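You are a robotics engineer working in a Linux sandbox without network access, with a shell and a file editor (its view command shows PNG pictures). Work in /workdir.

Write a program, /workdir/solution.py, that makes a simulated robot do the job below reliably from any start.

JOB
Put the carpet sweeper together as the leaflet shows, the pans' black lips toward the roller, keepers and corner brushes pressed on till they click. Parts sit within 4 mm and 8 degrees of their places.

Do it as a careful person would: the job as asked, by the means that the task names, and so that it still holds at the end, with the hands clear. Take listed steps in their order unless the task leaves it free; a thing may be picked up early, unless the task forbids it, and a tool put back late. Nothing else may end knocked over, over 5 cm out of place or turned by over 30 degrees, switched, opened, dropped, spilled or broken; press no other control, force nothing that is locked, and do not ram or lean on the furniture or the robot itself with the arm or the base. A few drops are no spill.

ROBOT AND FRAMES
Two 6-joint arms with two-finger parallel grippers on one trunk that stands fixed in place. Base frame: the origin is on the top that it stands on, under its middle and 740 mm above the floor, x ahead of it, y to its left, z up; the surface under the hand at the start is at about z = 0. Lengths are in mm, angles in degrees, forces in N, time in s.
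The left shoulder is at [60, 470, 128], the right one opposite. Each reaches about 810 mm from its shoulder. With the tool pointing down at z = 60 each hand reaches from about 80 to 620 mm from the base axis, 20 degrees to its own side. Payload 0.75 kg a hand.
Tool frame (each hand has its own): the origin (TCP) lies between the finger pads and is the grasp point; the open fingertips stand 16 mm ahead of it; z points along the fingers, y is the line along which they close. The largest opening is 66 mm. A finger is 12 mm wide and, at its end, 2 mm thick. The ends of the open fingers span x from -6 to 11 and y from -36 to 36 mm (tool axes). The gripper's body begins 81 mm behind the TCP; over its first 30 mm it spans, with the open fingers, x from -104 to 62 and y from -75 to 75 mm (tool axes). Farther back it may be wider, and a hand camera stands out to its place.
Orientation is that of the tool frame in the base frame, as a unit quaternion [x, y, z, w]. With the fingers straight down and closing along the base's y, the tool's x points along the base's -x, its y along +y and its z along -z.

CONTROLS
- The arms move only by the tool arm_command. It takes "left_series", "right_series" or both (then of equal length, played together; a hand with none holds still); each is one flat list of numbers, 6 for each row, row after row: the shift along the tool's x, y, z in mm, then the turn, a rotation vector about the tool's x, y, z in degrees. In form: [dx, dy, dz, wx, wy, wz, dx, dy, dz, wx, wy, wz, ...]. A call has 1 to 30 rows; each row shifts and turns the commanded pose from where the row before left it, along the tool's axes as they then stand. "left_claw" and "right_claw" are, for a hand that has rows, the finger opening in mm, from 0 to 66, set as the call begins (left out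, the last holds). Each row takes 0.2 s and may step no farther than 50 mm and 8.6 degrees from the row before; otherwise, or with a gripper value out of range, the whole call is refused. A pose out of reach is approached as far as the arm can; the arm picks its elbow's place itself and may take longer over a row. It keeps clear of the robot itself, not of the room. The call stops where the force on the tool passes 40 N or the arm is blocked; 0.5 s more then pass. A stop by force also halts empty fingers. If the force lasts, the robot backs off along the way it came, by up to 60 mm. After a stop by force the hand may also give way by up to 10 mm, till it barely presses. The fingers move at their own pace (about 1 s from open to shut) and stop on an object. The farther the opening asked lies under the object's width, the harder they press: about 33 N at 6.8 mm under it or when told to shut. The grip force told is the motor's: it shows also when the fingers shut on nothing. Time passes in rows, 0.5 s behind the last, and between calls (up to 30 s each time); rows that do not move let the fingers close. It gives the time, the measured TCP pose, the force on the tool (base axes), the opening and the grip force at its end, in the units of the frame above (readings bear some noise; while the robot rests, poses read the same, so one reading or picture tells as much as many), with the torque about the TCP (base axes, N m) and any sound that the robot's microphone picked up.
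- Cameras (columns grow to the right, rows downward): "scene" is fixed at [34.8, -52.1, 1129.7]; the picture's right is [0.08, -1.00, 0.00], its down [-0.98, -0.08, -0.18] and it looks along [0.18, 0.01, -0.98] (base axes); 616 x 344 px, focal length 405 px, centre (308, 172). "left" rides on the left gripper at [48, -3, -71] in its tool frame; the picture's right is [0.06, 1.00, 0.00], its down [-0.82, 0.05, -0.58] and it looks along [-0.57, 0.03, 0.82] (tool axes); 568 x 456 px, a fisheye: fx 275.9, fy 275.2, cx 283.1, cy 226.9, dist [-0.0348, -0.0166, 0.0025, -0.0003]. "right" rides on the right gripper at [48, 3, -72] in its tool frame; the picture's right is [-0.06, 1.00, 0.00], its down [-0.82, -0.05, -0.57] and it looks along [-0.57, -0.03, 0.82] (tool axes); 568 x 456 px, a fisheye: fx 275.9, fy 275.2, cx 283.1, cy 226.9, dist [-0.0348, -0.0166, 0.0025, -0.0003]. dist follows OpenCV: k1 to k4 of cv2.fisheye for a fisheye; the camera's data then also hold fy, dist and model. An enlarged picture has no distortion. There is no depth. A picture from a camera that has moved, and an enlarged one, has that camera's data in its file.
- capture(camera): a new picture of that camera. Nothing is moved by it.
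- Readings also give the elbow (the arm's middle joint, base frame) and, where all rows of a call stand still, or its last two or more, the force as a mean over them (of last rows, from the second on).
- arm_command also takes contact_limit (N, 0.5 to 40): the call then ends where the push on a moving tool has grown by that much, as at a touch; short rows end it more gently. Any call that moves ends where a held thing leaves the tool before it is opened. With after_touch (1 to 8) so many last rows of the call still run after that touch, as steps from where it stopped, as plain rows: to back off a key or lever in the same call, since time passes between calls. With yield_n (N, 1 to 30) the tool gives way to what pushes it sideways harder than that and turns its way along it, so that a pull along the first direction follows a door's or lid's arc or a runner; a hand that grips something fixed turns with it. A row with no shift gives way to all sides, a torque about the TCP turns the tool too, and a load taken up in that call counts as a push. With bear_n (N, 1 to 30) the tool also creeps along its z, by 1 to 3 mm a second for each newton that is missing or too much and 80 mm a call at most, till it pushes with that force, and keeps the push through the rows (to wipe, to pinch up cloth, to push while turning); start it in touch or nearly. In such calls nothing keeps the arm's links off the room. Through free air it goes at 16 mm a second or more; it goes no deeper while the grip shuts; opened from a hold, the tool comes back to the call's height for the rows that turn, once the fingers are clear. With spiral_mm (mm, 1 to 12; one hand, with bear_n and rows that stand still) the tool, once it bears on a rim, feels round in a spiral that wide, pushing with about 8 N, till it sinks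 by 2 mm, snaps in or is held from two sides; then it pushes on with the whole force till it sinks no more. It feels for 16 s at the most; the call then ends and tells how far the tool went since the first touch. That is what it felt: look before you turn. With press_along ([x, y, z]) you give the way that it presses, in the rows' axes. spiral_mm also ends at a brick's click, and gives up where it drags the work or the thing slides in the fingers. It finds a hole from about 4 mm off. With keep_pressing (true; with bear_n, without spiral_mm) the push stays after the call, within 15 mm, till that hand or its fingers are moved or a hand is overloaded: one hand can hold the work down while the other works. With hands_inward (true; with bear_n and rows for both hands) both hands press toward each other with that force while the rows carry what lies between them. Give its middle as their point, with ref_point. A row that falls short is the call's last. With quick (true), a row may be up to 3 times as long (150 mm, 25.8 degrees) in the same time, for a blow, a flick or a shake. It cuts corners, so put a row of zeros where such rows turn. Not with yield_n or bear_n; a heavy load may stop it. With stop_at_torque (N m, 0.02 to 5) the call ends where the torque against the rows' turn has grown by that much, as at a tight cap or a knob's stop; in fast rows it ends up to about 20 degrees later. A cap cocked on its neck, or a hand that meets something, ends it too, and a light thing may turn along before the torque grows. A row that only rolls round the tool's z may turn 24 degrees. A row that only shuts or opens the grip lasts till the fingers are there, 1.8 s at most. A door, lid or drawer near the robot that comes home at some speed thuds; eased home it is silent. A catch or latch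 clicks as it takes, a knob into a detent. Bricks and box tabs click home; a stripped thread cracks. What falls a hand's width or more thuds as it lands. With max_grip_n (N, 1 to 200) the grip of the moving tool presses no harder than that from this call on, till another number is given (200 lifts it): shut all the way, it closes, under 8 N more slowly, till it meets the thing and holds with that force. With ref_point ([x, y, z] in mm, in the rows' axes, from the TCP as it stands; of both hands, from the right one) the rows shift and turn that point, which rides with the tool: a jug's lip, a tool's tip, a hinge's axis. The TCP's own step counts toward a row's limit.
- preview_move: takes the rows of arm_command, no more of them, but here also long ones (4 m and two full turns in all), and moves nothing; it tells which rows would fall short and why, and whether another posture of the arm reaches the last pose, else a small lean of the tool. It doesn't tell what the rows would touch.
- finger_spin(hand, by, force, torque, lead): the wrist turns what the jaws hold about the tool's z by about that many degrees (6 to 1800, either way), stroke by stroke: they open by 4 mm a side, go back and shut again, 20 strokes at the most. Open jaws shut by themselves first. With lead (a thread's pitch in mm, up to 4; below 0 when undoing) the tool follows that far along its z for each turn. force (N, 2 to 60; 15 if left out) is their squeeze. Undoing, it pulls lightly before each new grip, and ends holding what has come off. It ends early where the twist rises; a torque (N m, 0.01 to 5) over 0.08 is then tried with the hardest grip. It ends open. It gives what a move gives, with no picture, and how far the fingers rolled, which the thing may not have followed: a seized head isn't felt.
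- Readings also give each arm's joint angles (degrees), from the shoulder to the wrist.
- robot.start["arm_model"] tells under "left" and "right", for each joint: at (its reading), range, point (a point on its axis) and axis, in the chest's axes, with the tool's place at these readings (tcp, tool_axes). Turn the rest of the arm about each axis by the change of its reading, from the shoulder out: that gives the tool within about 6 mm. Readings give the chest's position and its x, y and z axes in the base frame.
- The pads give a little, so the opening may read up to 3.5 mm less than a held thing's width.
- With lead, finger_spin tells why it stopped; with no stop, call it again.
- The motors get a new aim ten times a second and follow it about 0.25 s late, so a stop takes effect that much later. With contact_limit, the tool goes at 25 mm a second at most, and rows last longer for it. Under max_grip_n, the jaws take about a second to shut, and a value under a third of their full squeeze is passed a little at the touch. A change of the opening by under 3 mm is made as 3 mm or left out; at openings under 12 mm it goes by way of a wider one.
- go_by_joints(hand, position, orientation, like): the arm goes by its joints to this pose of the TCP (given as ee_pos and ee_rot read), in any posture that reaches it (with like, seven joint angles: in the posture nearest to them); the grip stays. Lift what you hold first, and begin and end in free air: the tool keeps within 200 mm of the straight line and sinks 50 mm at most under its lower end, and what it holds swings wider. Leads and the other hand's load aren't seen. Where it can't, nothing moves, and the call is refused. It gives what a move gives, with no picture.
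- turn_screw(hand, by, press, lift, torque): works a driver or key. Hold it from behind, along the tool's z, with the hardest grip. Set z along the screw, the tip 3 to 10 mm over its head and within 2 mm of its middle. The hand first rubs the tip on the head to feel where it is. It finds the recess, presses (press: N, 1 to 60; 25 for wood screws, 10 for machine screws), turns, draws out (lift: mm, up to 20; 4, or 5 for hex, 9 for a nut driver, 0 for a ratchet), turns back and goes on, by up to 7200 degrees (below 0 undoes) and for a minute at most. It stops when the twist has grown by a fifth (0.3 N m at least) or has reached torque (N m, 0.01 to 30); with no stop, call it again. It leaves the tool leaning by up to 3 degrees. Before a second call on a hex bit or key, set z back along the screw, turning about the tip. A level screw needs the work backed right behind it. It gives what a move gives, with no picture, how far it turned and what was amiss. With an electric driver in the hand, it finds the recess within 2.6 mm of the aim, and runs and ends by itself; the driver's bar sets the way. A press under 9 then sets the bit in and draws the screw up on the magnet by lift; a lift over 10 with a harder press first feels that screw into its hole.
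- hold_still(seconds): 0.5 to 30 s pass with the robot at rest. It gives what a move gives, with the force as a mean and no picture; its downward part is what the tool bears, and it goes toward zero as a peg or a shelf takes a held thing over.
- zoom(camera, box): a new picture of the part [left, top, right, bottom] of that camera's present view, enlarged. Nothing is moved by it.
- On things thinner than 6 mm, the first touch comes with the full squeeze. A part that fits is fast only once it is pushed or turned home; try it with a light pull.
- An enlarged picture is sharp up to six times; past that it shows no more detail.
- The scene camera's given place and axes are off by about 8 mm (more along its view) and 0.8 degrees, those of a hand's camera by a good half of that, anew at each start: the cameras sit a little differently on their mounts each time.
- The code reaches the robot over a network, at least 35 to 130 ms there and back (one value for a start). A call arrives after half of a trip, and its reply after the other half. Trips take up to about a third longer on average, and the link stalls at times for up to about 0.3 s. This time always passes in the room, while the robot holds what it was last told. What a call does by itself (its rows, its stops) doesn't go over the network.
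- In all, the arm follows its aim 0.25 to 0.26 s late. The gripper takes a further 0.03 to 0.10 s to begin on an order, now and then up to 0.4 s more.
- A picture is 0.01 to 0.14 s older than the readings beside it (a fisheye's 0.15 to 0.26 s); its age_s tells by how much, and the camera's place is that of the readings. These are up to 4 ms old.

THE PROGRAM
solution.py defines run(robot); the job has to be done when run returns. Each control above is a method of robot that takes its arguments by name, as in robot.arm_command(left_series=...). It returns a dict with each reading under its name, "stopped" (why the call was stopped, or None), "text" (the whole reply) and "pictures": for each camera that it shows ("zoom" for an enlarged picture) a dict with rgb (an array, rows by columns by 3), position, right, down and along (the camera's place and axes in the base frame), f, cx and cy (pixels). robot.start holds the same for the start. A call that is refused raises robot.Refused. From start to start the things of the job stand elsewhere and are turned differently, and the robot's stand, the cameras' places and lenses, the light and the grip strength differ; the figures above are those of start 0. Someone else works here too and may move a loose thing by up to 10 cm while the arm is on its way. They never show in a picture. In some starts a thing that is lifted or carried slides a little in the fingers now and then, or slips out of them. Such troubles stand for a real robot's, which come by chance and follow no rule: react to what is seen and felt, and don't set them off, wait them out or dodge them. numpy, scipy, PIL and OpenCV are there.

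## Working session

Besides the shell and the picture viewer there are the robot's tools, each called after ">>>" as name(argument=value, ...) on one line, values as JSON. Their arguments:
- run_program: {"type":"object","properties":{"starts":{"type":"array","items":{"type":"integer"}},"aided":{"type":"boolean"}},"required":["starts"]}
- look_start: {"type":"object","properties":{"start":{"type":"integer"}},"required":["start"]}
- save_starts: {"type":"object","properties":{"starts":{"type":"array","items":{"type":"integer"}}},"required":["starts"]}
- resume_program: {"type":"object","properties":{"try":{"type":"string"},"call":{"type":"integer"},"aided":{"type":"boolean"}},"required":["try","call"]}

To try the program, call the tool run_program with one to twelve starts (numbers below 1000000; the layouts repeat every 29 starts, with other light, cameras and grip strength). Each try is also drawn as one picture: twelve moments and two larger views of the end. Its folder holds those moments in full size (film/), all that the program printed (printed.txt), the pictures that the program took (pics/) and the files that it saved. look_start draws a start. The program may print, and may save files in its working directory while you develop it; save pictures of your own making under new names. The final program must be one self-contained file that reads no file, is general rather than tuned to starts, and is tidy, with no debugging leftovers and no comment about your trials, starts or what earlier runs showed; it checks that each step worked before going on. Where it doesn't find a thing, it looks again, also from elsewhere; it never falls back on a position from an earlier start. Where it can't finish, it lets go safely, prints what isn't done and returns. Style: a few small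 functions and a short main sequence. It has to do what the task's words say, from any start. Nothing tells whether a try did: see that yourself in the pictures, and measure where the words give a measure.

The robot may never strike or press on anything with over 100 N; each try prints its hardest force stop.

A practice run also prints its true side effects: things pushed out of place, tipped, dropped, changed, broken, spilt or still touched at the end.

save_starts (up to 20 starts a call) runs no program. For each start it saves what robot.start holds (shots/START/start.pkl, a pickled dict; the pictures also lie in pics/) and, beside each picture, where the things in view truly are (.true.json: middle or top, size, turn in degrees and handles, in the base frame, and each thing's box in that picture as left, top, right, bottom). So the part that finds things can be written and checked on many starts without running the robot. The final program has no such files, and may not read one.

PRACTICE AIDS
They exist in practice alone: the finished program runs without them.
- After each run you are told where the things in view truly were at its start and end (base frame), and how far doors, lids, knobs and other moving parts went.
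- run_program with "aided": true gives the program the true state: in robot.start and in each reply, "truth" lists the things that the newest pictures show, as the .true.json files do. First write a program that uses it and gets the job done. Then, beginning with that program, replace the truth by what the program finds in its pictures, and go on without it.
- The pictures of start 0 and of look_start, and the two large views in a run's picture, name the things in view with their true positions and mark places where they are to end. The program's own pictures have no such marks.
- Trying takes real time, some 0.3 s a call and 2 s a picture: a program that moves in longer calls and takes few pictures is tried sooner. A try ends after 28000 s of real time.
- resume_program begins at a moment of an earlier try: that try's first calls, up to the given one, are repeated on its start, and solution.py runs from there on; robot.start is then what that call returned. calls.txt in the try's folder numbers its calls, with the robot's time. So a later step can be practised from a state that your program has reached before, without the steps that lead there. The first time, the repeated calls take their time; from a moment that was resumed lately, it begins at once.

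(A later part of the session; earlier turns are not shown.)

View /workdir/runs/033_start6/film.png

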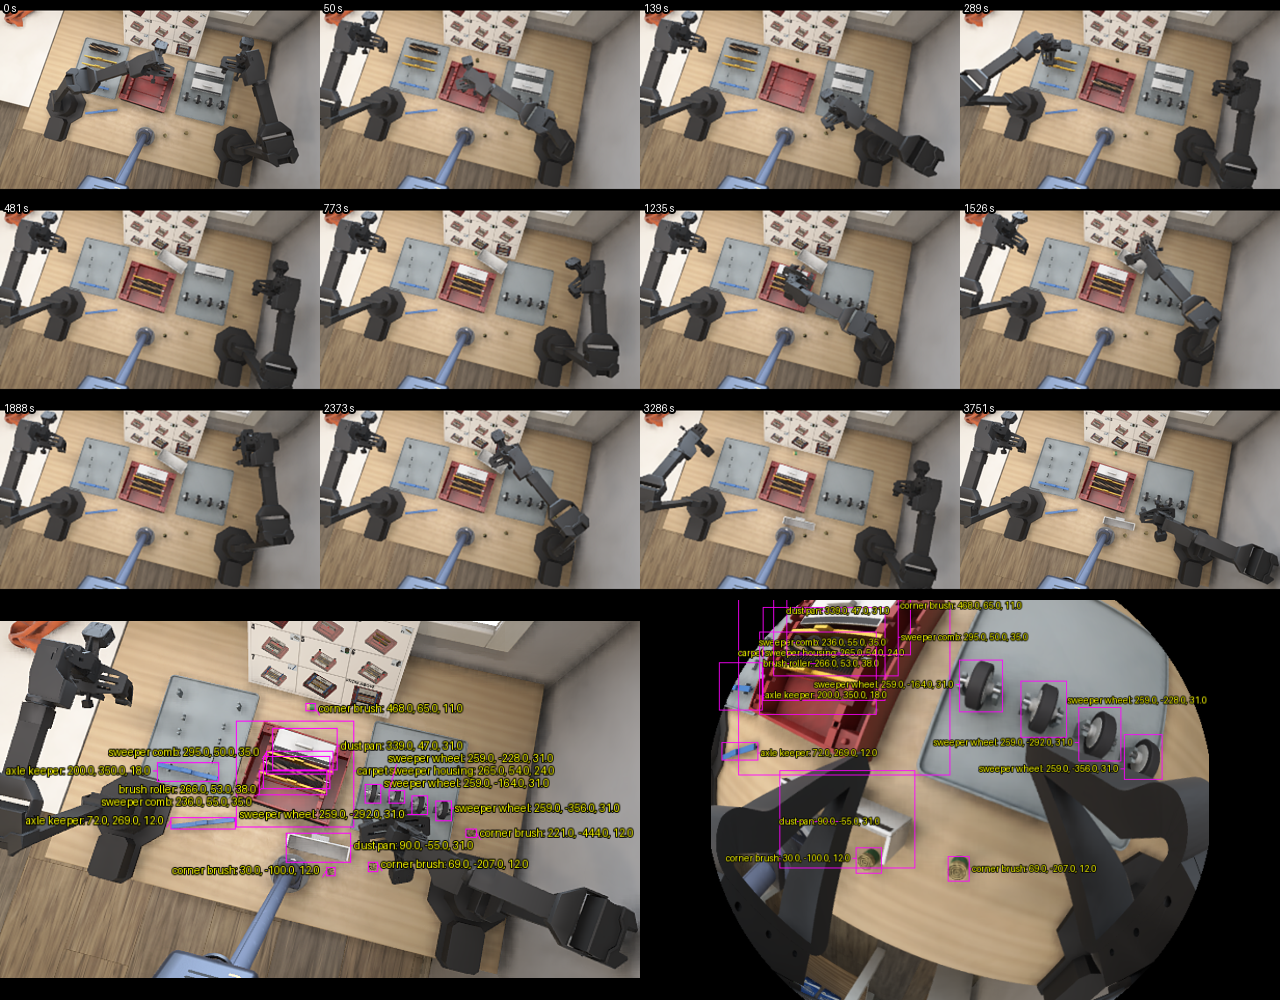

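```bash
cd /workdir; grep -n "" runs/033_start6/out.txt | sed -n '224,$p' | grep -v "  housing\|  left\| spot [cwk]\| spot pan 0.[01]" | cut -c1-210 | head -150; ls -la --time-style=full-iso runs/033_start6/ck_*.pkl | awk '{print $7,$9}' | sort | sed -n '1p;$p'; ls -la --time-style=full-iso runs/033_start38/ck_*.pkl | awk '{print $7,$9}' | sort | sed -n '1p;$p'
```

```text
225: examine pan [ 572. -141.   30.] 0.47 [444. -52.  25.  27. 146.  -8.] 392
227: examine pan [444. -52.  25.] 0.09 [504. -25.  44. -92. 135. -27.] 401
229: examine pan [440. -48.  30.] 0.07 [523. -36.  46.   8. -49.  89.] 411
230: examine pan [552. 144.  30.] 0.1 [ 542.  166.   36. -139.   22.  -85.] 425
231:pan 1 425
233:leaflet 0.78 [498.  44.  -0.]
264: examine pan [ 573. -142.   30.] 0.43 [444. -52.  25.  27. 146.  -8.] 474
266: examine pan [444. -52.  25.] 0.23 [438. -68.  25.  28. 151.  -7.] 484
267: examine pan [538. 170.  30.] 0.1 [ 541.  100.   63.    5. -100.  141.] 494
269: examine pan [439. -49.  30.] 0.43 [444. -51.  24.  28. 151.  -7.] 504
270:pan 1 504
271: plan left 21 7.6 cost 244.2 4.4 0.0 to [197.  56.  30.   0.   0. 175.]
272: plan right 87 3.5 cost 9.4 11.3 64.8 to [108. -50.  31.   0.  90.   0.]
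273:  part 0.83 0.62 [ 4.3  0.8 -0.2 -1.1 -0.8  0.7]
274:  part 0.79 0.43 [-0.2 -0.3  0.3  0.  -0.1 -0.1]
275:  part 0.78 0.29 [-0.9 -0.3 -1.1  0.3  0.1 -0.3]
276:  part 0.82 0.29 [-2.  -0.7 -1.8  0.7 -1.5 -0.7]
277:pan: the pan is not between the fingers; trying again
278:pan 1 514
280: examine pan [441. -50.  23.] 0.22 [437. -71.  24.  28. 151.  -7.] 523
281:pan 1 523
283:leaflet 0.22 [419.  36.  -0.]
311: examine pan [ 572. -128.   30.] 0.47 [444. -52.  24.  27. 147.  -8.] 573
313: examine pan [444. -52.  24.] 0.47 [444. -52.  25.  28. 150.  -7.] 583
314:pan 1 583
315: plan left 21 7.6 cost 244.7 4.4 0.0 to [197.  56.  30.   0.   0. 175.]
316: plan right 55 3.5 cost 10.3 11.3 134.7 to [110. -96.  31.   0.  90.   0.]
317:pan: there is no way to take hold of the pan where it lies; trying again
318:pan 1 583
320: examine pan [444. -52.  25.] 0.23 [438. -67.  24.  28. 152.  -7.] 592
321:pan 1 592
323:leaflet 0.18 [421.  44.  -0.]
353: examine pan [ 572. -134.   30.] 0.43 [444. -52.  25.  27. 148.  -8.] 643
355: examine pan [444. -52.  25.] 0.49 [444. -52.  25.  28. 150.  -7.] 653
356:pan 1 653
357: plan left 21 7.6 cost 244.7 4.4 0.0 to [197.  56.  30.   0.   0. 175.]
358: plan right 53 3.5 cost 8.6 115.6 67.5 to [102.  12.  31.   0.  90.   0.]
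359:pan: there is no way to take hold of the pan where it lies; trying again
360:pan 1 653
362: examine pan [444. -52.  25.] 0.47 [444. -52.  25.  28. 150.  -7.] 662
363:pan 1 662
364: plan left 21 7.6 cost 244.7 4.4 0.0 to [197.  57.  31.   0.   0. 175.]
365: plan right 53 3.5 cost 8.6 115.6 64.6 to [105.  18.  31.   0.  90.   0.]
366:pan: there is no way to take hold of the pan where it lies; trying again
367:pan 1 662
369: examine pan [444. -52.  25.] 0.47 [444. -51.  24.  28. 150.  -7.] 671
370:pan 1 671
371: plan left 21 7.6 cost 244.5 4.4 0.0 to [197.  56.  30.   0.   0. 175.]
372: plan right 53 3.5 cost 8.6 115.6 33.9 to [ 93. 122.  31. -24.  88.  24.]
373:pan: there is no way to take hold of the pan where it lies; trying again
374:pan 1 671
376: examine pan [444. -51.  24.] 0.45 [444. -51.  24.  28. 150.  -7.] 680
377:pan 1 680
378: plan left 21 7.6 cost 244.4 4.4 0.0 to [197.  56.  30.   0.   0. 175.]
379: plan right 53 3.5 cost 8.6 115.6 65.4 to [96. 26. 31.  0. 90.  0.]
380:pan: there is no way to take hold of the pan where it lies; trying again
381:pan 1 680
383: examine pan [444. -51.  24.] 0.49 [444. -52.  25.  28. 150.  -8.] 689
384:pan 1 689
385: plan left 21 7.6 cost 244.9 4.4 0.0 to [198.  56.  31.   0.   0. 175.]
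386: plan right 89 3.5 cost 44.3 130.6 7.2 to [ 99. -80.  26.   0.   0.   0.]
387:pan: there is no way to take hold of the pan where it lies; trying again
388:pan 1 689
390: examine pan [444. -52.  25.] 0.46 [444. -52.  24.  28. 150.  -8.] 698
391:pan 1 698
392: plan left 21 7.6 cost 244.7 4.4 0.0 to [197.  56.  29.   0.   0. 175.]
393: plan right 55 3.5 cost 10.3 11.3 69.0 to [ 96. -58.  31.   0.  90.   0.]
394:  part 0.88 0.62 [ 3.1  0.6 -0.8 -1.  -0.6  0.6]
395:  part 0.82 0.45 [ 0.1  0.5  0.2 -0.  -0.1 -0. ]
396:  part 0.78 0.39 [-0.4 -0.6 -0.8  0.1 -0.1 -0.3]
397:  grip 2.9 32.8 [ 0.3 -0.4 -0.5  0.3 -0.2 -0. ]
398:  held 2.9
399:  part 0.94 -0.01 [-0.1  0.2 -0.7  0.3 -0.6 -0.3]
400:  part 0.99 0.01 [-7.4 -0.2 -3.9 -0.1 -4.8  0.5]
401:  down [ 2.3  1.1 -1.4 -0.4  0.  -0.7] [0.4, -3.8, 5.9]
402:  part 0.77 0.07 [ 1.3  3.9  1.4  0.2 -0.7  0.4]
403:  part 0.81 0.23 [-3.7 -0.6 -1.2  0.9 -4.  -0.5]
404:pan 1 715
405:pan: stopped in row 10 (right hand): the arm was blocked (upper arm on something outside); the commanded pose is now the measured one; trying again
406:pan 1 719
407:pan: stopped in row 7 (right hand): the arm was blocked (upper arm on something outside); the commanded pose is now the measured one; trying again
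408:pan 1 721
410:leaflet 0.88 [498.  45.  -0.]
438: examine pan [ 572. -138.   30.] 0.1 [524.  -7. 142. -10.  92. -14.] 772
439: examine pan [577. 241.  30.] 0.19 [445. 280.  67.  -1. 158.  82.] 783
440: examine pan [445. 280.  67.] 0.11 [438. 321.  20. 163.  -1. -75.] 793
441: examine pan [537. 168.  30.] 0.1 [533. 157.  88. 149.  -3.  98.] 802
442:pan 1 802
444:leaflet 1.0 [496.  45.   0.]
472: examine pan [ 574. -147.   30.] 0.11 [541. -40. 129. -78.  48. -42.] 851
473: examine pan [273. 673.  30.] 0.23 [306. 696.  16.  38. -38.  84.] 861
474: examine pan [443. 673.  30.] 0.21 [430. 684.  28.  58. -59.  75.] 870
475: examine pan [359. 673.  30.] 0.21 [406. 697.  11.  30. -31.  86.] 879
476:pan 1 879
478:leaflet 0.97 [496.  45.   0.]
507: examine pan [240. 666.  30.] 0.23 [310. 697.  14.  35. -35.  85.] 925
508: examine pan [310. 697.  14.] 0.22 [342. 687.  26.  55. -55.  77.] 934
509: examine pan [ 573. -150.   30.] 0.11 [ 532.   -7.  128.   -3. -126.  -15.] 948
510: examine pan [192. 302.  30.] 0.11 [245. 344.  28.  -0. -33.  -0.] 958
511:pan: stopped in row 10 (right hand): the arm was blocked (upper arm on something outside); the commanded pose is now the measured one; trying again
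512:pan 1 964
513:Stopped: a pan was not found
514:Not done: pan 2, corner brush 1, corner brush 2, corner brush 3, corner brush 4, wheel 1, wheel 2, wheel 3, wheel 4, keeper 1, keeper 2
15:59:43.907123781 runs/033_start6/ck_38.pkl
17:22:41.426561366 runs/033_start6/ck_964.pkl
15:59:42.198433181 runs/033_start38/ck_38.pkl
16:29:12.118705493 runs/033_start38/ck_909.pkl
```

```bash
cd /workdir/dev; wc -l p*_*.py; cat p7_find.py
```

```text
  161 p1_geom.py
  169 p2_shapes.py
  253 p3_vision.py
   73 p4_kin.py
  172 p5_arm.py
   80 p6_cal.py
  219 p7_find.py
  131 p8_plan.py
  505 p9_job.py
 1763 total


# ---------------------------------------------------------------- finding the parts

CELL, CORNER, EXTENT = 2.0, np.array([-120.0, -740.0]), np.array([820.0, 1400.0])  # the mapped part of the table
GRID = np.stack(np.meshgrid(*(np.arange(a, a + b, CELL) for a, b in zip(CORNER, EXTENT)), 0, indexing="ij"), -1)[:, :, 0]
LOOK_ALIKE = {"dark": ("dark", "bristles", "rubber"), "olive": ("olive", "yellow")}


@dataclasses.dataclass(eq=False)
class Part:
    kind: Kind
    pose: np.ndarray
    seat: int = None  # which of its kind's seats it lies in
    clicked: bool = False
    astray: bool = False  # whether it has to be looked for near that pose


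def from_above(views, colour, level):
    """How much of a colour the views show at each cell of the table; the view from most nearly above counts most."""
    points, total, weights = (GRID + np.multiply.outer(level, UP)).reshape(-1, 3), 0, 1e-5
    for view in views:
        clear = 1 - silhouette(view, view.hidden)
        clear[int(0.66 * len(clear)):] = 0
        pixels = view.pixels(points)
        weight = (unit(view.pose[:3, 3] - points)[:, 2] ** 24 * view.shows(pixels)).reshape(GRID.shape[:2])
        pixels = pixels.reshape(*weight.shape, 2)
        weight *= sample(cv2.erode(clear, np.ones((11, 11))), pixels)
        total, weights = total + weight * sample(view.colour(colour), pixels), weights + weight
    return (total / weights).astype(np.float32)


def painted(size, outlines):
    """A mask with the convex hull of each set of points (column, row) filled in."""
    mask = np.zeros(size, np.uint8)
    for points in outlines:
        cv2.fillConvexPoly(mask, cv2.convexHull((8 * points).clip(-3e4, 3e4).astype(np.int32)), 1, shift=3)
    return mask


def silhouette(view, things):
    return painted(view.size[::-1], [view.pixels(apply(at, points)) for shape, at, _ in things for points in shape.solids])


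def footprint(kind, pose, half=56):
    """The patch of colour which a part in this pose makes from above, cell by cell."""
    cells = np.moveaxis(np.mgrid[-half:half + 1, -half:half + 1, -1:0], 0, -1).reshape(-1, 3) * CELL
    mask = kind.shape.shows(kind.colour, apply(inv(pose), cells), apply(inv(pose), 1000 * UP))
    return mask.reshape(2 * half + 1, -1).astype(np.float32), cells[mask, :2].mean(0)


def patches(kind, colours):
    """Where a map of its colour looks like a kind of part, clearest first: for each place the poses to try."""
    best, trials = -1, []
    for rest in kind.rests:
        mask, middle = footprint(kind, rest)
        poses = [turn(z=yaw) @ shift(*-middle) @ rest for yaw in range(0, 180, 5 if kind.long else 20)]
        masks = [footprint(kind, pose)[0] for pose in poses]
        rings = [cv2.dilate(mask, np.ones((9, 9))) - mask for mask in masks]
        answers = np.array([cv2.filter2D(colours, -1, a / a.sum() - b / b.sum()) for a, b in zip(masks, rings)])
        best = np.maximum(best, answers.max(0))
        flips = (0, 180) if kind is PAN or rest is not kind.rests[0] else (0,)
        trials += [(answers.argmax(0), turn(z=flip) @ poses) for flip in flips]
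    peaks = map(tuple, np.argwhere((best == ndimage.maximum_filter(best, 21)) & (best > 0.15)))
    for cell in sorted(peaks, key=lambda cell: -best[cell]):
        yield [shift(*GRID[cell]) @ poses[which[cell]] for which, poses in trials]


def best_views(views, point, count=2):
    """The views that show a point from nearest."""
    def shown(view):
        clear = not any(s.hides(apply(inv(at), [point]), apply(inv(at), view.pose[:3, 3]), 5)[0]
                        for s, at, _ in view.hidden)
        return clear and view.shows(view.pixels([point]), 15)[0]
    return sorted(filter(shown, views), key=lambda view: norm(view.pose[:3, 3] - point))[:count]


def likeness(kind, pose, views, housing):
    """How well the pixels of a part's colour go along with those that it should cover in the views (up to 1)."""
    seen, drawn = [0, 1, 0, 1], [0, 0, 1, 1]
    for view in views:
        near = cv2.dilate(silhouette(view, [(kind.shape, pose, 0)]), np.ones((9, 9))) > silhouette(view, view.hidden)
        pixels, eye = np.argwhere(near)[::near.sum() // 2000 + 1], view.pose[:3, 3]
        far = eye + 1000 * view.rays(pixels[:, ::-1])
        covered = HOUSING.crossings(apply(inv(housing), far), apply(inv(housing), eye)).max(1)
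        seen += list(view.colour(kind.colour)[tuple(pixels.T)])
        drawn += list(kind.shape.shows(kind.colour, apply(inv(pose), far), apply(inv(pose), eye), covered))
    return np.corrcoef(seen, drawn)[0, 1]


def recognise(bench, kind, poses, views):
    """How well a part of this kind explains a patch, and the pose in which it does so best."""
    views, best = best_views(views, poses[0][:3, 3]), (0.0, poses[0])
    on_housing = bench.over_housing(poses[0][:3, 3])
    heights, moves, turns = ((6, 26, 46), (7, 7, 8), (7, 7, 6)) if on_housing else ((4,), (5, 5, 0.8), (1, 1, 4))
    for guess in (shift(z=height) @ pose for pose in poses for height in heights):
        pose, share = fit(kind.shape, guess, kind.spread(guess, moves, turns), views, bench.things() if on_housing else ())
        score = share * likeness(kind, pose, views, bench.housing)
        if score > best[0]:
            best = score, pose
    return best


def spot(bench, kind, views):
    """Adds the missing parts of a kind that the views show to the bench; gives other places that have its colour."""
    known = [apply(part.pose, points) for part in bench.parts for points in part.kind.shape.solids
             if part.kind.colour in LOOK_ALIKE.get(kind.colour, [kind.colour])]
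    taken = painted(GRID.shape[:2], [(points[:, :2] - CORNER)[:, ::-1] / CELL for points in known])
    colours = from_above(views, kind.colour, kind.level + 25 * bench.over_housing(GRID))
    colours *= 1 - cv2.dilate(taken, np.ones((7, 7)))
    places = (poses for poses in patches(kind, colours) if bench.may_lie_at(poses[0][:3, 3]))
    others = []
    for poses in itertools.islice(places, 16):
        if len(bench.of(kind)) == len(kind.seats):
            break
        if all(norm(poses[0][:2, 3] - part.pose[:2, 3]) > 20 for part in bench.of(kind)):
            score, pose = recognise(bench, kind, poses, views)
            if DEBUG: print(' spot', kind.name, round(float(score), 2), pose[:3, 3].round().tolist())
            if score > 0.3 and all(norm(pose[:2, 3] - part.pose[:2, 3]) > 20 for part in bench.of(kind)):
                bench.parts.append(Part(kind, pose))
            elif all(norm(pose[:2, 3] - other[:2, 3]) > 80 for other in others):
                others.append(pose)
    return others


# ---------------------------------------------------------------- finding a part that has fallen, however it lies

GRAIN = 2.5
SPACE = np.moveaxis(np.mgrid[-150:151:GRAIN, -150:151:GRAIN, -10:121:GRAIN], 0, -1)  # cells round a point of the table


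def colour_votes(bench, colour, views, cells):
    """For each cell in space, how well the views agree that it has a colour which no known thing accounts for."""
    known = [apply(pose, points) for shape, pose, _ in bench.things() for points, paint in zip(shape.solids, shape.paints)
             if paint in LOOK_ALIKE.get(colour, [colour])]
    votes = 0
    for view in views:
        unsure = painted(view.size[::-1], map(view.pixels, known)) | silhouette(view, view.hidden)
        image = np.where(cv2.dilate(unsure, np.ones((5, 5))), np.float32(0.35), view.colour(colour))
        pixels = view.pixels(cells.reshape(-1, 3))
        votes += np.where(view.shows(pixels), sample(image, pixels.reshape(len(cells), -1, 2)).ravel(), 0.2)
    above = cells[..., 2] > bench.relief().ground(cells) - 3
    return above * (votes.reshape(above.shape) / len(views)) ** 2


def clues(kind):
    """For each colour of a part, its main one first: points just inside of its edges, and points beside them."""
    shape = kind.shape
    edges = {paint: shape.colour == paint for paint in (kind.colour, *shape.paints) if paint != "steel"}
    if kind is BRUSH:
        edges["green"] = shape.p[:, 2] < 2
    for paint, which in edges.items():
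        i = RNG.choice(np.flatnonzero(which & ~shape.marked), 100)
        yield paint, shape.p[i] + np.multiply.outer([-1, 6], unit(shape.a[i] + shape.b[i]))


def random_poses(kind, votes, cells, count=6000):
    """Poses in or across the clusters of votes."""
    chance = np.maximum(votes - ndimage.uniform_filter(votes, 21), 1e-6).ravel() ** 2
    a, b = RNG.choice(cells.reshape(-1, 3), (2, count), p=chance / chance.sum())
    along = unit(b - a + 1e-3)
    side = unit(np.cross(along, RNG.normal(size=a.shape)))
    poses = np.tile(np.eye(4), (count, 1, 1))
    poses[:, :3] = np.stack([side, along, np.cross(side, along), (a + b) / 2 if kind.long else a], -1)
    return poses


def distinct(kind, poses, worth, apart, count):
    """The poses of most worth, leaving out each that is like a better one."""
    marks = (poses[:, :3] * [0, 40 * (kind.round_about != 2), 40 * (kind.round_about != 1), 1]).reshape(len(poses), -1)
    order, chosen = np.argsort(-worth), []
    while len(order) and len(chosen) < count:
        chosen.append(order[0])
        order = order[norm(marks[order] - marks[order[0]]) > apart]
    return poses[chosen], worth[chosen]


def likely_poses(kind, evidence, cells):
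    """Poses in which a part's colours cover the votes for them; many random ones climb, and the best are kept."""
    def worth_of(poses):
        total = 0
        for field, probes in fields:
            points = probes[:, None] @ poses[:, :3, :3].swapaxes(1, 2) + poses[:, None, :3, 3]
            index = ((points - cells[0, 0, 0]) / GRAIN).round().astype(int).clip(0, np.array(field.shape) - 1)
            inside, beside = field[tuple(np.moveaxis(index, -1, 0))].mean(-1)
            total += inside - beside / 2
        return total

    poses = random_poses(kind, evidence[0][0], cells)
    for blur, stride, apart, count in ((2, 6, 6, 1000), (1.2, 3, 10, 300), (0.7, 1.5, 15, 100)):
        fields = [(ndimage.gaussian_filter(votes, blur), probes) for votes, probes in evidence]
        poses, worth = distinct(kind, poses, worth_of(poses), apart, count)
        for _ in range(30):
            moves, turns = RNG.normal(size=(2, len(poses), 3)) * RNG.uniform(0.2, 1.2, (2, len(poses), 1)) * stride
            tried = poses.copy()
            tried[:, :3, 3] += moves
            tried[:, :3, :3] @= Rotation.from_rotvec(turns * ([3, 8, 3] if kind.long else 6), degrees=True).as_matrix()
            better = (value := worth_of(tried)) > worth
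            poses[better], worth[better] = tried[better], value[better]
    return distinct(kind, poses, worth, 20, 16)[0]


def locate(bench, kind, views, point):
    """How well a part of this kind that is not yet known shows near a point, and its pose."""
    def fitted(guess):
        pose, share = fit(kind.shape, guess, kind.spread(guess, (4, 4, 4), (8, 8, 8)), views, bench.things())
        known = any(norm(pose[:3, 3] - part.pose[:3, 3]) < 12 for part in bench.of(kind))
        return 0.0 if known else share * likeness(kind, pose, views, bench.housing), pose

    cells, found = SPACE + point * [1, 1, 0], []
    evidence = [(colour_votes(bench, paint, views, cells), probes) for paint, probes in clues(kind)]
    for _ in range(2):
        found += map(fitted, [*likely_poses(kind, evidence, cells), *likely_poses(kind, evidence[:1], cells)])
        _, pose = max(found, key=score_of)
        found += [fitted(pose @ turn(z=flip) @ turn(y=roll)) for flip in (0, 180) for roll in range(0, 360, 30)]
        if max(map(score_of, found)) > 0.5:
            break
    return max(found, key=score_of)
DEBUG=0
```

```bash
cd /workdir/dev; cat p9_job.py
```

```text
# ---------------------------------------------------------------- the bench and looking about on it

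TRAVEL, CARRY = 145.0, 85.0  # how high an empty hand and a load keep over the table
HOME = {side: downward([300, 470 * sign, 240]) for side, sign in SIDE.items()}
LOOKOUTS = [(480, 480), (480, 280), (480, 90), (290, 130), (70, 120), (70, 290), (280, 320), (260, 520)]


class Bench:
    """What is known of the things on the table, and the arms that work on them."""

    def __init__(self, robot):
        self.robot, self.arms = robot, {side: Arm(robot, side) for side in SIDE}
        self.housing, self.leaflet, self.parts, self.wood = None, None, [], None
        self.scene_error = np.eye(4)  # from where the scene camera shows the housing to where the hands find it

    def of(self, kind):
        return [part for part in self.parts if part.kind is kind]

    def loose(self, kind):
        return [part for part in self.of(kind) if part.seat is None]

    def in_seat(self, kind, seat):
        return next((part for part in self.of(kind) if part.seat == seat), None)

    def unfinished(self):
        """The seats that are still to be filled or pressed home, in the leaflet's order."""
        return [(kind, seat) for kind in KINDS for seat in range(len(kind.seats))
                if not (part := self.in_seat(kind, seat)) or kind.stud and not part.clicked]

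    def over_housing(self, points):
        return (np.abs(apply(inv(self.housing), points)[..., :2]) < [110, 130]).all(-1)

    @staticmethod
    def may_lie_at(point):
        return min(norm(point[:2] - shoulder(side)[:2]) for side in SIDE) > 108 and norm(point[:2]) > 50 and point[0] > -30

    def things(self, *left_out):
        return [(HOUSING, self.housing, 0.3)] + [(p.kind.shape, p.pose, 1.0) for p in self.parts if p not in left_out]

    def relief(self, *left_out):
        solids = [apply(pose, points) for shape, pose, _ in self.things(*left_out) for points in shape.solids]
        solids += [apply(self.leaflet, strip) for strip in LEAFLET_ZONE]
        return Relief(solids + FIXTURES, self.leaflet[0, 3] + 200)

    def use(self, side):
        """Gives an arm, with the other one out of its way."""
        for other, arm in self.arms.items():
            if other != side and norm(unstep(inv(HOME[other]) @ arm.tool())) > 30:
                self.travel(arm, HOME[other])
        return self.arms.get(side)

    def nearer_arm(self, part):
        return self.use("left" if part.pose[1, 3] > 0 else "right")

    def travel(self, arm, goal, **options):
        """Goes up, across and down; by way of the free middle of the arm's side if the direct way is tight."""
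        def lifted(pose):
            return within_reach(arm.side, shift(z=max(height - apply(pose, points)[:, 2].min(), 0)) @ pose)

        def tightness(poses):
            path = [q for a, b in zip(poses, poses[1:]) for q in arm.route(a, b)]
            return max(relief.crowding(apply(forward(arm.side, q), points)) for q in path)

        points, height = hand_points(OPEN), TRAVEL
        if arm.load:
            points, height = np.vstack([points, apply(arm.held, arm.load.kind.shape.p[::10])]), CARRY
        relief, up, over = self.relief(arm.load), lifted(arm.tool()), lifted(goal)
        middle = [shift(z=30) @ lifted(frame([260, 230 * SIDE[arm.side], 0], pose[:3, :3])) for pose in (up, over)]
        way = min([[up, over], [up, middle[0], over], [up, middle[1], over], [up, *middle, over]],
                  key=lambda poses: tightness(poses) + 0.1 * len(poses))
        arm.move(*way, goal, **options)

    def look_at(self, point, side, distance, slant=(0, 0)):
        """A hand's view of a point from above, as nearly as may be along a line of this slant."""
        sights, _ = slants(point, range(-30, 31, 10))
        tools = sights @ shift(z=-distance) @ turn(y=10) @ shift(-48, 0, 71)
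        costs = (8 + 40 * norm(slant)) * norm(sights[:, :2, 2] - slant) ** 2 + 0.2 * tools[:, 0, 0]
        arm = self.use(side)
        self.travel(arm, easiest(self.relief(), side, tools, costs, OPEN), opening=OPEN)
        return arm.look()

    def survey(self, wobble):
        """Views of the whole table."""
        places = [([x, y * SIDE[side], 20], side) for side in SIDE for x, y in LOOKOUTS]
        views = [self.look_at(place + RNG.uniform(-wobble, wobble, 3) * [1, 1, 0], side, 300) for place, side in places]
        self.wood = from_above(views, "wood", 0) > 0.5
        return views

    def look_round_about(self, point):
        """Views of a point from four sides."""
        side = "left" if point[1] > 0 else "right"
        return [self.look_at(point, side, 240, slant) for slant in 0.5 * unit(np.array([[1, 1], [1, -1], [-1, -1], [-1, 1]]))]

    def follow_housing(self, view, rough=True):
        """Corrects the housing's pose by a hand's view; tells whether it shows there."""
        for spread in [[2, 2, 2, 0.4, 0.4, 0.7], [5, 5, 3, 0.7, 0.7, 2], [14, 14, 4, 0.7, 0.7, 4]][rough:]:
            pose, share = fit(HOUSING, self.housing, spread, [view], self.things()[1:], spread[0] > 2)
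            if DEBUG: print('  housing', round(share,2), unstep(inv(self.housing)@pose).round(1))
            if share > 0.65:
                self.move_housing(pose)
                return True
        return False

    def check_housing(self, views):
        """Makes sure where the housing is, by the scene camera if these views do not tell."""
        if not any(self.follow_housing(view) for view in best_views(views, self.housing[:3, 3], 4)):
            self.move_housing(self.housing_in_scene())

    def move_housing(self, pose):
        for part in self.parts:
            if part.seat is not None:
                part.pose = pose @ inv(self.housing) @ part.pose
        self.housing = pose

    def housing_in_scene(self):
        """Where the scene camera shows the housing; the hands draw back if they hide it."""
        for back in (0, 80):
            for arm in self.arms.values():
                arm.move(within_reach(arm.side, shift(z=max(200 - arm.tool()[2, 3], 0)) @ arm.tool()),
                         shift(-back / 2, SIDE[arm.side] * back / 2) @ HOME[arm.side])
            pose = find_housing(View(self.robot.capture(camera="scene")["pictures"]["scene"]))
            if pose is not None:
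                return self.scene_error @ pose
        raise GiveUp("the housing was not found")


def calibrate(bench):
    """Finds the housing and learns from it how far the arms' readings are off."""
    for arm in bench.arms.values():
        arm.tie()
    for _ in range(3):
        with contextlib.suppress(Setback):
            housing, sightings, fingers = bench.housing_in_scene(), [], {}
            for arm in bench.arms.values():
                seen, fingers[arm] = sight_housing(arm, housing)
                sightings += seen
                arm.move(HOME[arm.side])
            moved = norm(unstep(inv(housing) @ bench.housing_in_scene()))
            if DEBUG: print('moved', moved, len(sightings))
            if moved < 4 and len(sightings) > 1.5 * len(SIGHTS):
                bench.housing, misses = solve_offsets(sightings, fingers, housing)
                bench.leaflet = shift(*bench.housing[:2, 3] + [200, 0])
                if DEBUG: print('cal', misses.round(1))
                if np.median(misses) < 2.5:
                    bench.scene_error = bench.housing @ inv(housing)
                    return
    raise GiveUp("the hands' cameras do not agree on the housing")


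# How far a part may be from where it is thought to be: shifts and turns.
ROUGHLY, NEARLY, CLOSELY = ((5, 5, 3), (0.7, 0.7, 3)), ((2, 2, 2.5), (0.5, 0.5, 1)), ((1.5, 1.5, 1.5), (0.4, 0.4, 0.7))
SEATED, ASKEW = ((2, 2, 3), (2, 2, 2)), ((5, 5, 6), (7, 7, 7))
GRIPPED, SLID = ((1, 0.3, 1), (0.7, 1, 0.4)), ((6, 0.3, 6), (2, 12, 2))  # these two in the tool's axes


def sight(bench, part, views, doubt, wider=ASKEW, axes=np.eye(4)):
    """Corrects a part's pose by some views, searching wider if it matches poorly; tells whether it shows there."""
    kind, guess, best = part.kind, part.pose, 0.0
    least = 0.15 if bench.over_housing(guess[:3, 3]) else 0.3
    for moves, turns in (doubt, wider):
        spread = kind.spread(inv(axes) @ guess, moves, turns)
        pose, share = fit(kind.shape, guess, spread, views, bench.things(part), rough=moves[0] > 2)
        if DEBUG: print('  part', round(share,2), round(likeness(kind, pose, views, bench.housing),2), unstep(inv(guess)@pose).round(1))
        if share > max(0.5, best + 0.1) and likeness(kind, pose, views, bench.housing) > least:
            part.pose, best = pose, share
        if best > 0.65:
            break
    return best > 0


def seat_of(bench, part, sideways, height, angle):
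    """The seat in which the part lies, with neither end standing higher than this, or None."""
    for seat, pose in enumerate(part.kind.seats):
        errors = [unstep(inv(bench.housing @ pose) @ part.pose @ spin) for spin in part.kind.turns]
        error = min(errors, key=lambda e: norm(e[3:]))
        rise = error[2] + 1.5 * part.kind.long * abs(error[3])
        if DEBUG and norm(error[:2]) < 20: print('  left', part.kind.name, seat, error.round(1))
        if norm(error[:2]) < sideways and -7 < rise < height and norm(error[3:] * part.kind.free) < angle:
            return seat
    return None


def plain_seat(bench, part, views):
    """The seat in which the views show the part beyond doubt, or None."""
    return seat_of(bench, part, 3, 4, 4) if sight(bench, part, views, SEATED) else None


def housing_views(bench, arm, point):
    """Views of a point of the housing from either side, each placed by the housing as it shows there."""
    point = apply(inv(bench.housing), point)
    for _ in range(2):
        views = []
        for sway in (-20, 20):
            bench.travel(arm, facing(arm.side, apply(bench.housing, point), 140, 10, sway), opening=OPEN)
            if bench.follow_housing(view := arm.look()):
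                views.append(view.moved(inv(bench.housing)))
        if len(views) == 2:
            return [view.moved(bench.housing) for view in views]
        bench.move_housing(bench.housing_in_scene())
    raise Setback("the housing does not show where it was")


def inspect(bench, arm, part):
    """Measures from two sides how a part lies in the housing."""
    views = housing_views(bench, arm, part.pose[:3, 3])
    if sight(bench, part, views, SEATED):
        part.seat = seat_of(bench, part, 4, 6, 6)
    elif part.seat is None or likeness(part.kind, part.pose, views, bench.housing) < 0.2:
        part.seat, part.clicked, part.astray = None, False, True


def inspect_all(bench, kinds):
    """Makes sure that the fitted parts of these kinds are still in their seats."""
    views = housing_views(bench, bench.use("left"), apply(bench.housing, [0, 0, 40]))
    fitted = [part for part in bench.parts if part.kind in kinds and part.seat is not None]
    for part in [part for part in fitted if plain_seat(bench, part, views) != part.seat]:
        inspect(bench, bench.nearer_arm(part), part)


def which_way_up(bench, part, views):
    """Takes a keeper to lie the other way up if that explains more edges, a brush if it explains what is green."""
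    def evidence(guess):
        shape, others = part.kind.shape, bench.things(part)
        pose, share = fit(shape, guess, part.kind.spread(guess, *ROUGHLY), views, others)
        sets = [edges for view in views if len((edges := Edges(shape, pose, view, others)).px)]
        if part.kind is KEEPER:
            return (share - 0.6) * sum(len(e.px) for e in sets)
        green = [sample(e.view.colour("green"), e.view.pixels(apply(pose, 0.85 * e.points))[None])[0] for e in sets]
        return sum(np.mean((0.5 - g) * e.points[:, 2]) for g, e in zip(green, sets))

    if part.kind.stud:
        if DEBUG: print('  way up', round(evidence(part.pose), 1), round(evidence(part.pose @ turn(y=180)), 1))
        part.pose = max(part.pose, part.pose @ turn(y=180), key=evidence)


def examine(bench, kind, point):
    """Looks from all sides for a part of this kind near a point, however it may lie, and adds it to the bench."""
    for _ in range(2):
        views = bench.look_round_about(point * [1, 1, 0] + 30 * UP)
        if norm(point - bench.housing[:3, 3]) < 220:
            bench.check_housing(views)
        score, pose = locate(bench, kind, views, point)
        if DEBUG: print(' examine', kind.name, point.round(), round(score, 2), unstep(pose).round(), bench.robot.n)
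        centred, point = norm(pose[:2, 3] - point[:2]) < 70, pose[:3, 3]
        if centred or score < 0.15:
            break
    if score > 0.27:
        bench.parts.append(part := Part(kind, pose))
        which_way_up(bench, part, views)
        if seat_of(bench, part, 8, 10, 10) is not None:
            inspect(bench, bench.nearer_arm(part), part)
            part.astray = False


def look_around(bench, sought, searches):
    """Finds the leaflet and the loose parts afresh; a kind that is sought is also looked for where its colour shows."""
    views = bench.survey(25 * min(searches, 2))
    bench.parts = [part for part in bench.parts if part.seat is not None]
    bench.check_housing(views)
    pose, share = fit(LEAFLET, bench.leaflet, [30, 30, 0.5, 0.2, 0.2, 1.5],
                      best_views(views, bench.leaflet[:3, 3], 4), bench.things())
    if DEBUG: print('leaflet', round(share,2), pose[:3,3].round())
    if share > 0.5:
        bench.leaflet = pose
    hints = {kind: spot(bench, kind, views) for kind in KINDS if len(bench.of(kind)) < len(kind.seats)}
    for part in [part for part in bench.parts if part.seat is None and bench.over_housing(part.pose[:3, 3])]:
        inspect(bench, bench.nearer_arm(part), part)
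    for pose in hints[sought][:2 + searches]:
        if not bench.loose(sought):
            examine(bench, sought, pose[:3, 3])


# ---------------------------------------------------------------- the work

def pick(bench, arm, part, grip):
    """Goes to the part by sight and takes hold of it."""
    def aim(view, doubt, failure):
        if not sight(bench, part, [view], doubt):
            raise Setback(f"the {name} {failure}")
        if norm(unstep(inv(planned) @ part.pose)[3:]) > 12:
            part.astray = False
            raise Setback(f"the {name} lies otherwise than it seemed")
        return part.pose @ grip.tool

    name, planned, part.astray = part.kind.name, part.pose, True
    bench.travel(arm, within_reach(arm.side, planned @ grip.tool @ STANDOFF), opening=OPEN)
    which_way_up(bench, part, [view := arm.look()])
    arm.move(aim(view, ROUGHLY, "is not where it was") @ shift(z=-50), opening=grip.width + 2 * GAP)
    arm.move(aim(arm.look(), NEARLY, "has been moved"), pace=10, rest=True, contact_limit=22)
    arm.settle(aim(arm.look(), CLOSELY, "is not between the fingers"), FINGERTIPS, 0.7)
    held = about(FINGERTIPS, turn(x=grip.roll)) @ inv(arm.tool()) @ part.pose
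    arm.set_fingers(0)
    if DEBUG: print('  grip', arm.opening(), arm.reading[arm.side+'_grasp_force'], unstep(inv(held@grip.tool)).round(1))
    if not -0.1 * grip.width - 3 < (arm.opening() - grip.width) / (1 + (grip.cost >= SPARE)) < 2.5:
        raise Setback(f"the fingers missed the {name}")
    arm.load, arm.held, arm.heard = part, shift(y=-apply(held @ grip.tool, FINGERTIPS)[1]) @ held, ""
    part.astray = False


def check_hold(bench, arm):
    """Looks how the held part lies in the fingers now; gives the view."""
    if not arm.holds():
        raise Setback(f"the {arm.load.kind.name} slipped out of the fingers")
    view = arm.look()
    arm.load.pose = view.tool @ arm.held
    if DEBUG: print('  held', arm.opening())
    sight(bench, arm.load, [view], GRIPPED, SLID, view.tool)
    arm.held = inv(view.tool) @ arm.load.pose
    return view


def let_go(arm):
    """Opens a little, so that the fingers do not wedge, and draws back to where the camera shows the part."""
    arm.load = None
    arm.set_fingers(np.clip(arm.opening() + GAP + 1, 12, OPEN))
    arm.move(within_reach(arm.side, arm.tool() @ shift(z=-30), 595), pace=10)
    arm.move(within_reach(arm.side, arm.tool() @ shift(10, 0, -55)), opening=OPEN)


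def carry(bench, arm, pose):
    bench.travel(arm, within_reach(arm.side, pose @ inv(arm.held)))


def put_down(bench, arm, goal, landing):
    """Sets the held part down by touch, to be taken anew where it lands."""
    part = arm.load
    carry(bench, arm, shift(z=35) @ goal)
    check_hold(bench, arm)
    arm.move(shift(z=5) @ goal @ inv(arm.held), pace=8, rest=True)
    arm.lower((arm.tool() @ arm.held - goal)[2, 3] + 3, arm.held[:3, 3])
    part.pose = arm.tool() @ arm.held @ inv(goal) @ landing
    if DEBUG: print('  down', unstep(inv(landing)@part.pose).round(1), arm.reading[arm.side+'_force'])
    let_go(arm)
    part.astray = not sight(bench, part, [arm.look()], ROUGHLY)


FEELERS = [(0, 0), (0, 0), (1.2, 0), (-1.2, 0), (0, 1.5), (0, -1.5)]  # the aim's offsets, try by try


def insert(bench, arm, seat):
    """Lowers the held part into its seat; where it stays on the rim, lifts it and aims anew."""
    part, kind = arm.load, arm.load.kind

    def above(height, feeler=(0, 0)):
        return bench.housing @ shift(*feeler, height) @ seat

    def height():
        return (arm.tool() @ arm.held - above(0))[2, 3]

    near = False
    for feeler in FEELERS:
        if not near:
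            carry(bench, arm, above(60))
            near = bench.follow_housing(check_hold(bench, arm))
        if near:
            arm.move(above(kind.depth + 4) @ inv(arm.held), pace=10, rest=True)
            near = bench.follow_housing(check_hold(bench, arm), rough=False)
        if not near:
            bench.move_housing(bench.housing_in_scene())
            continue
        arm.settle(above(kind.depth + 3, feeler) @ inv(arm.held), arm.held[:3, 3])
        if DEBUG: print('  hover', unstep(inv(above(0))@arm.tool()@arm.held).round(1))
        if height() > kind.depth + 8:
            break
        arm.lower(height() + 2, arm.held[:3, 3])
        if DEBUG: print('  down', unstep(inv(above(0))@arm.tool()@arm.held).round(1), arm.reading[arm.side+'_force'])
        bench.follow_housing(check_hold(bench, arm), rough=False)
        if DEBUG: print('  seat', unstep(inv(above(0))@part.pose).round(1))
        if height() < min(kind.depth - 5, 6) or "snap" in arm.heard:
            return
    raise Setback(f"the {kind.name} does not go into its place")


def check_seat(bench, arm, part):
    """Sees whether the part that has just been let go lies in a seat."""
    if bench.follow_housing(view := arm.look()):
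        part.seat = plain_seat(bench, part, [view])
    if part.seat is None:
        inspect(bench, arm, part)
    if part.seat is None:
        raise Setback(f"the {part.kind.name} does not lie well in its place")


def press_home(bench, arm, part):
    """Presses on the part with the shut fingers, harder each time, till it clicks."""
    tools, leans = slants(apply(part.pose, part.kind.stud), range(-30, 31, 5))
    tools = np.array([tool @ shift(*-FINGERTIPS) @ shift(x=lean / 6) for tool, lean in zip(tools, leans)])
    roll = np.abs(joints_for(arm.side, tools)[:, 5] - arm.joints()[5])
    touch = easiest(bench.relief(part), arm.side, tools, (leans / 20) ** 2 + roll / 200, 0)
    above = within_reach(arm.side, shift(z=45) @ touch)
    for force in (18, 24, 30):
        arm.move(above, shift(z=7) @ touch, pace=15, opening=0, rest=True)
        arm.settle(shift(z=5) @ touch, FINGERTIPS, 0.8)
        arm.lower(7.9, FINGERTIPS)
        if DEBUG: print('  tips', offset(touch, arm.tool(), FINGERTIPS).round(1), arm.reading[arm.side+'_force'], touch[:3,2].round(2))
        try:
            arm.press(force)
        finally:
            part.clicked = "snap" in arm.heard
        arm.move(above, pace=15)
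        if part.clicked:
            return
    raise Setback(f"the {part.kind.name} does not click")


def bring(bench, leg, seat):
    """Carries out one leg of a part's way to its seat; a part that cannot get on is set aside."""
    part, arm, goal = leg.part, bench.use(leg.side), inv(bench.housing) @ leg.goal
    pick(bench, arm, part, leg.grip)
    origin = part.pose
    try:
        arm.move(shift(z=45) @ arm.tool(), pace=10)
        if not leg.final:
            return put_down(bench, arm, leg.goal, leg.landing)
        insert(bench, arm, goal)
    except Setback as why:
        if DEBUG: print('  setback', why)
        if arm.holds():
            place = resting_place(bench, arm, origin)
            put_down(bench, arm, place, place)
        raise
    if part.kind.stud and "snap" in arm.heard:
        part.seat, part.clicked = seat, True
    let_go(arm)
    if not part.clicked:
        check_seat(bench, arm, part)
    if part.kind.stud:
        press_home(bench, arm, part)


def draw_back(bench):
    """Takes the hands away from whatever they were doing; a load is first lowered onto what is below it."""
    for arm in bench.arms.values():
        with contextlib.suppress(Setback):
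            if arm.load:
                arm.load.pose, arm.load.astray = arm.tool() @ arm.held, True
                if arm.holds():
                    arm.lower(arm.tool()[2, 3], FINGERTIPS)
            if arm.asked < OPEN:
                let_go(arm)


def fill_seat(bench, kind, seat):
    """Fits a part into a seat; after a setback it tries another grip, and looks about if the part is lost."""
    failures, searches = [], 0
    for _ in range(30):
        if (kind, seat) not in bench.unfinished():
            return
        if DEBUG: print(kind.name, seat, bench.robot.n); checkpoint(bench)
        tools = []
        try:
            if part := next((part for part in bench.loose(kind) if part.astray), None):
                bench.parts.remove(part)
                examine(bench, kind, part.pose[:3, 3])
            elif part := bench.in_seat(kind, seat):
                inspect(bench, arm := bench.nearer_arm(part), part)
                if bench.in_seat(kind, seat):
                    arm.heard = ""
                    press_home(bench, arm, part)
            elif bench.loose(kind):
                leg, searches = plan(bench, kind, seat, failures), 0
                tools = [(leg.side, pose @ leg.grip.tool) for pose in (leg.part.pose, leg.goal)]
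                bring(bench, leg, seat)
            elif searches < 4:
                searches += 1
                look_around(bench, kind, searches - 1)
            else:
                raise GiveUp(f"a {kind.name} was not found")
        except Setback as why:
            print(f"{kind.name}: {why}; trying again")
            draw_back(bench)
            failures += tools
    raise GiveUp(f"a {kind.name} would not go into its place")


def assemble(bench, kinds, unsecured):
    """Fills the seats of these kinds in order, then makes sure that no unsecured part has come out meanwhile."""
    for _ in range(3):
        for kind, seat in bench.unfinished():
            if kind in kinds:
                fill_seat(bench, kind, seat)
        if DEBUG: print('inspect', bench.robot.n); checkpoint(bench)
        with contextlib.suppress(Setback):
            inspect_all(bench, unsecured)
            if not any(kind in kinds for kind, _ in bench.unfinished()):
                return
    raise GiveUp("the parts do not stay in their places")


def run(robot):
    bench = Bench(robot)
    try:
        calibrate(bench)
        assemble(bench, KINDS[:-1], unsecured=[ROLLER, COMB, PAN, WHEEL])
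        assemble(bench, KINDS, unsecured=[PAN])
    except (GiveUp, robot.Refused) as why:
        print(f"Stopped: {why}")
    with contextlib.suppress(Setback, robot.Refused):
        draw_back(bench)
        if bench.housing is not None:
            bench.use(None)
    left = [f"{kind.name} {seat + 1}" for kind, seat in bench.unfinished()]
    print("Not done: " + ", ".join(left) if left else "The sweeper is put together.")
```

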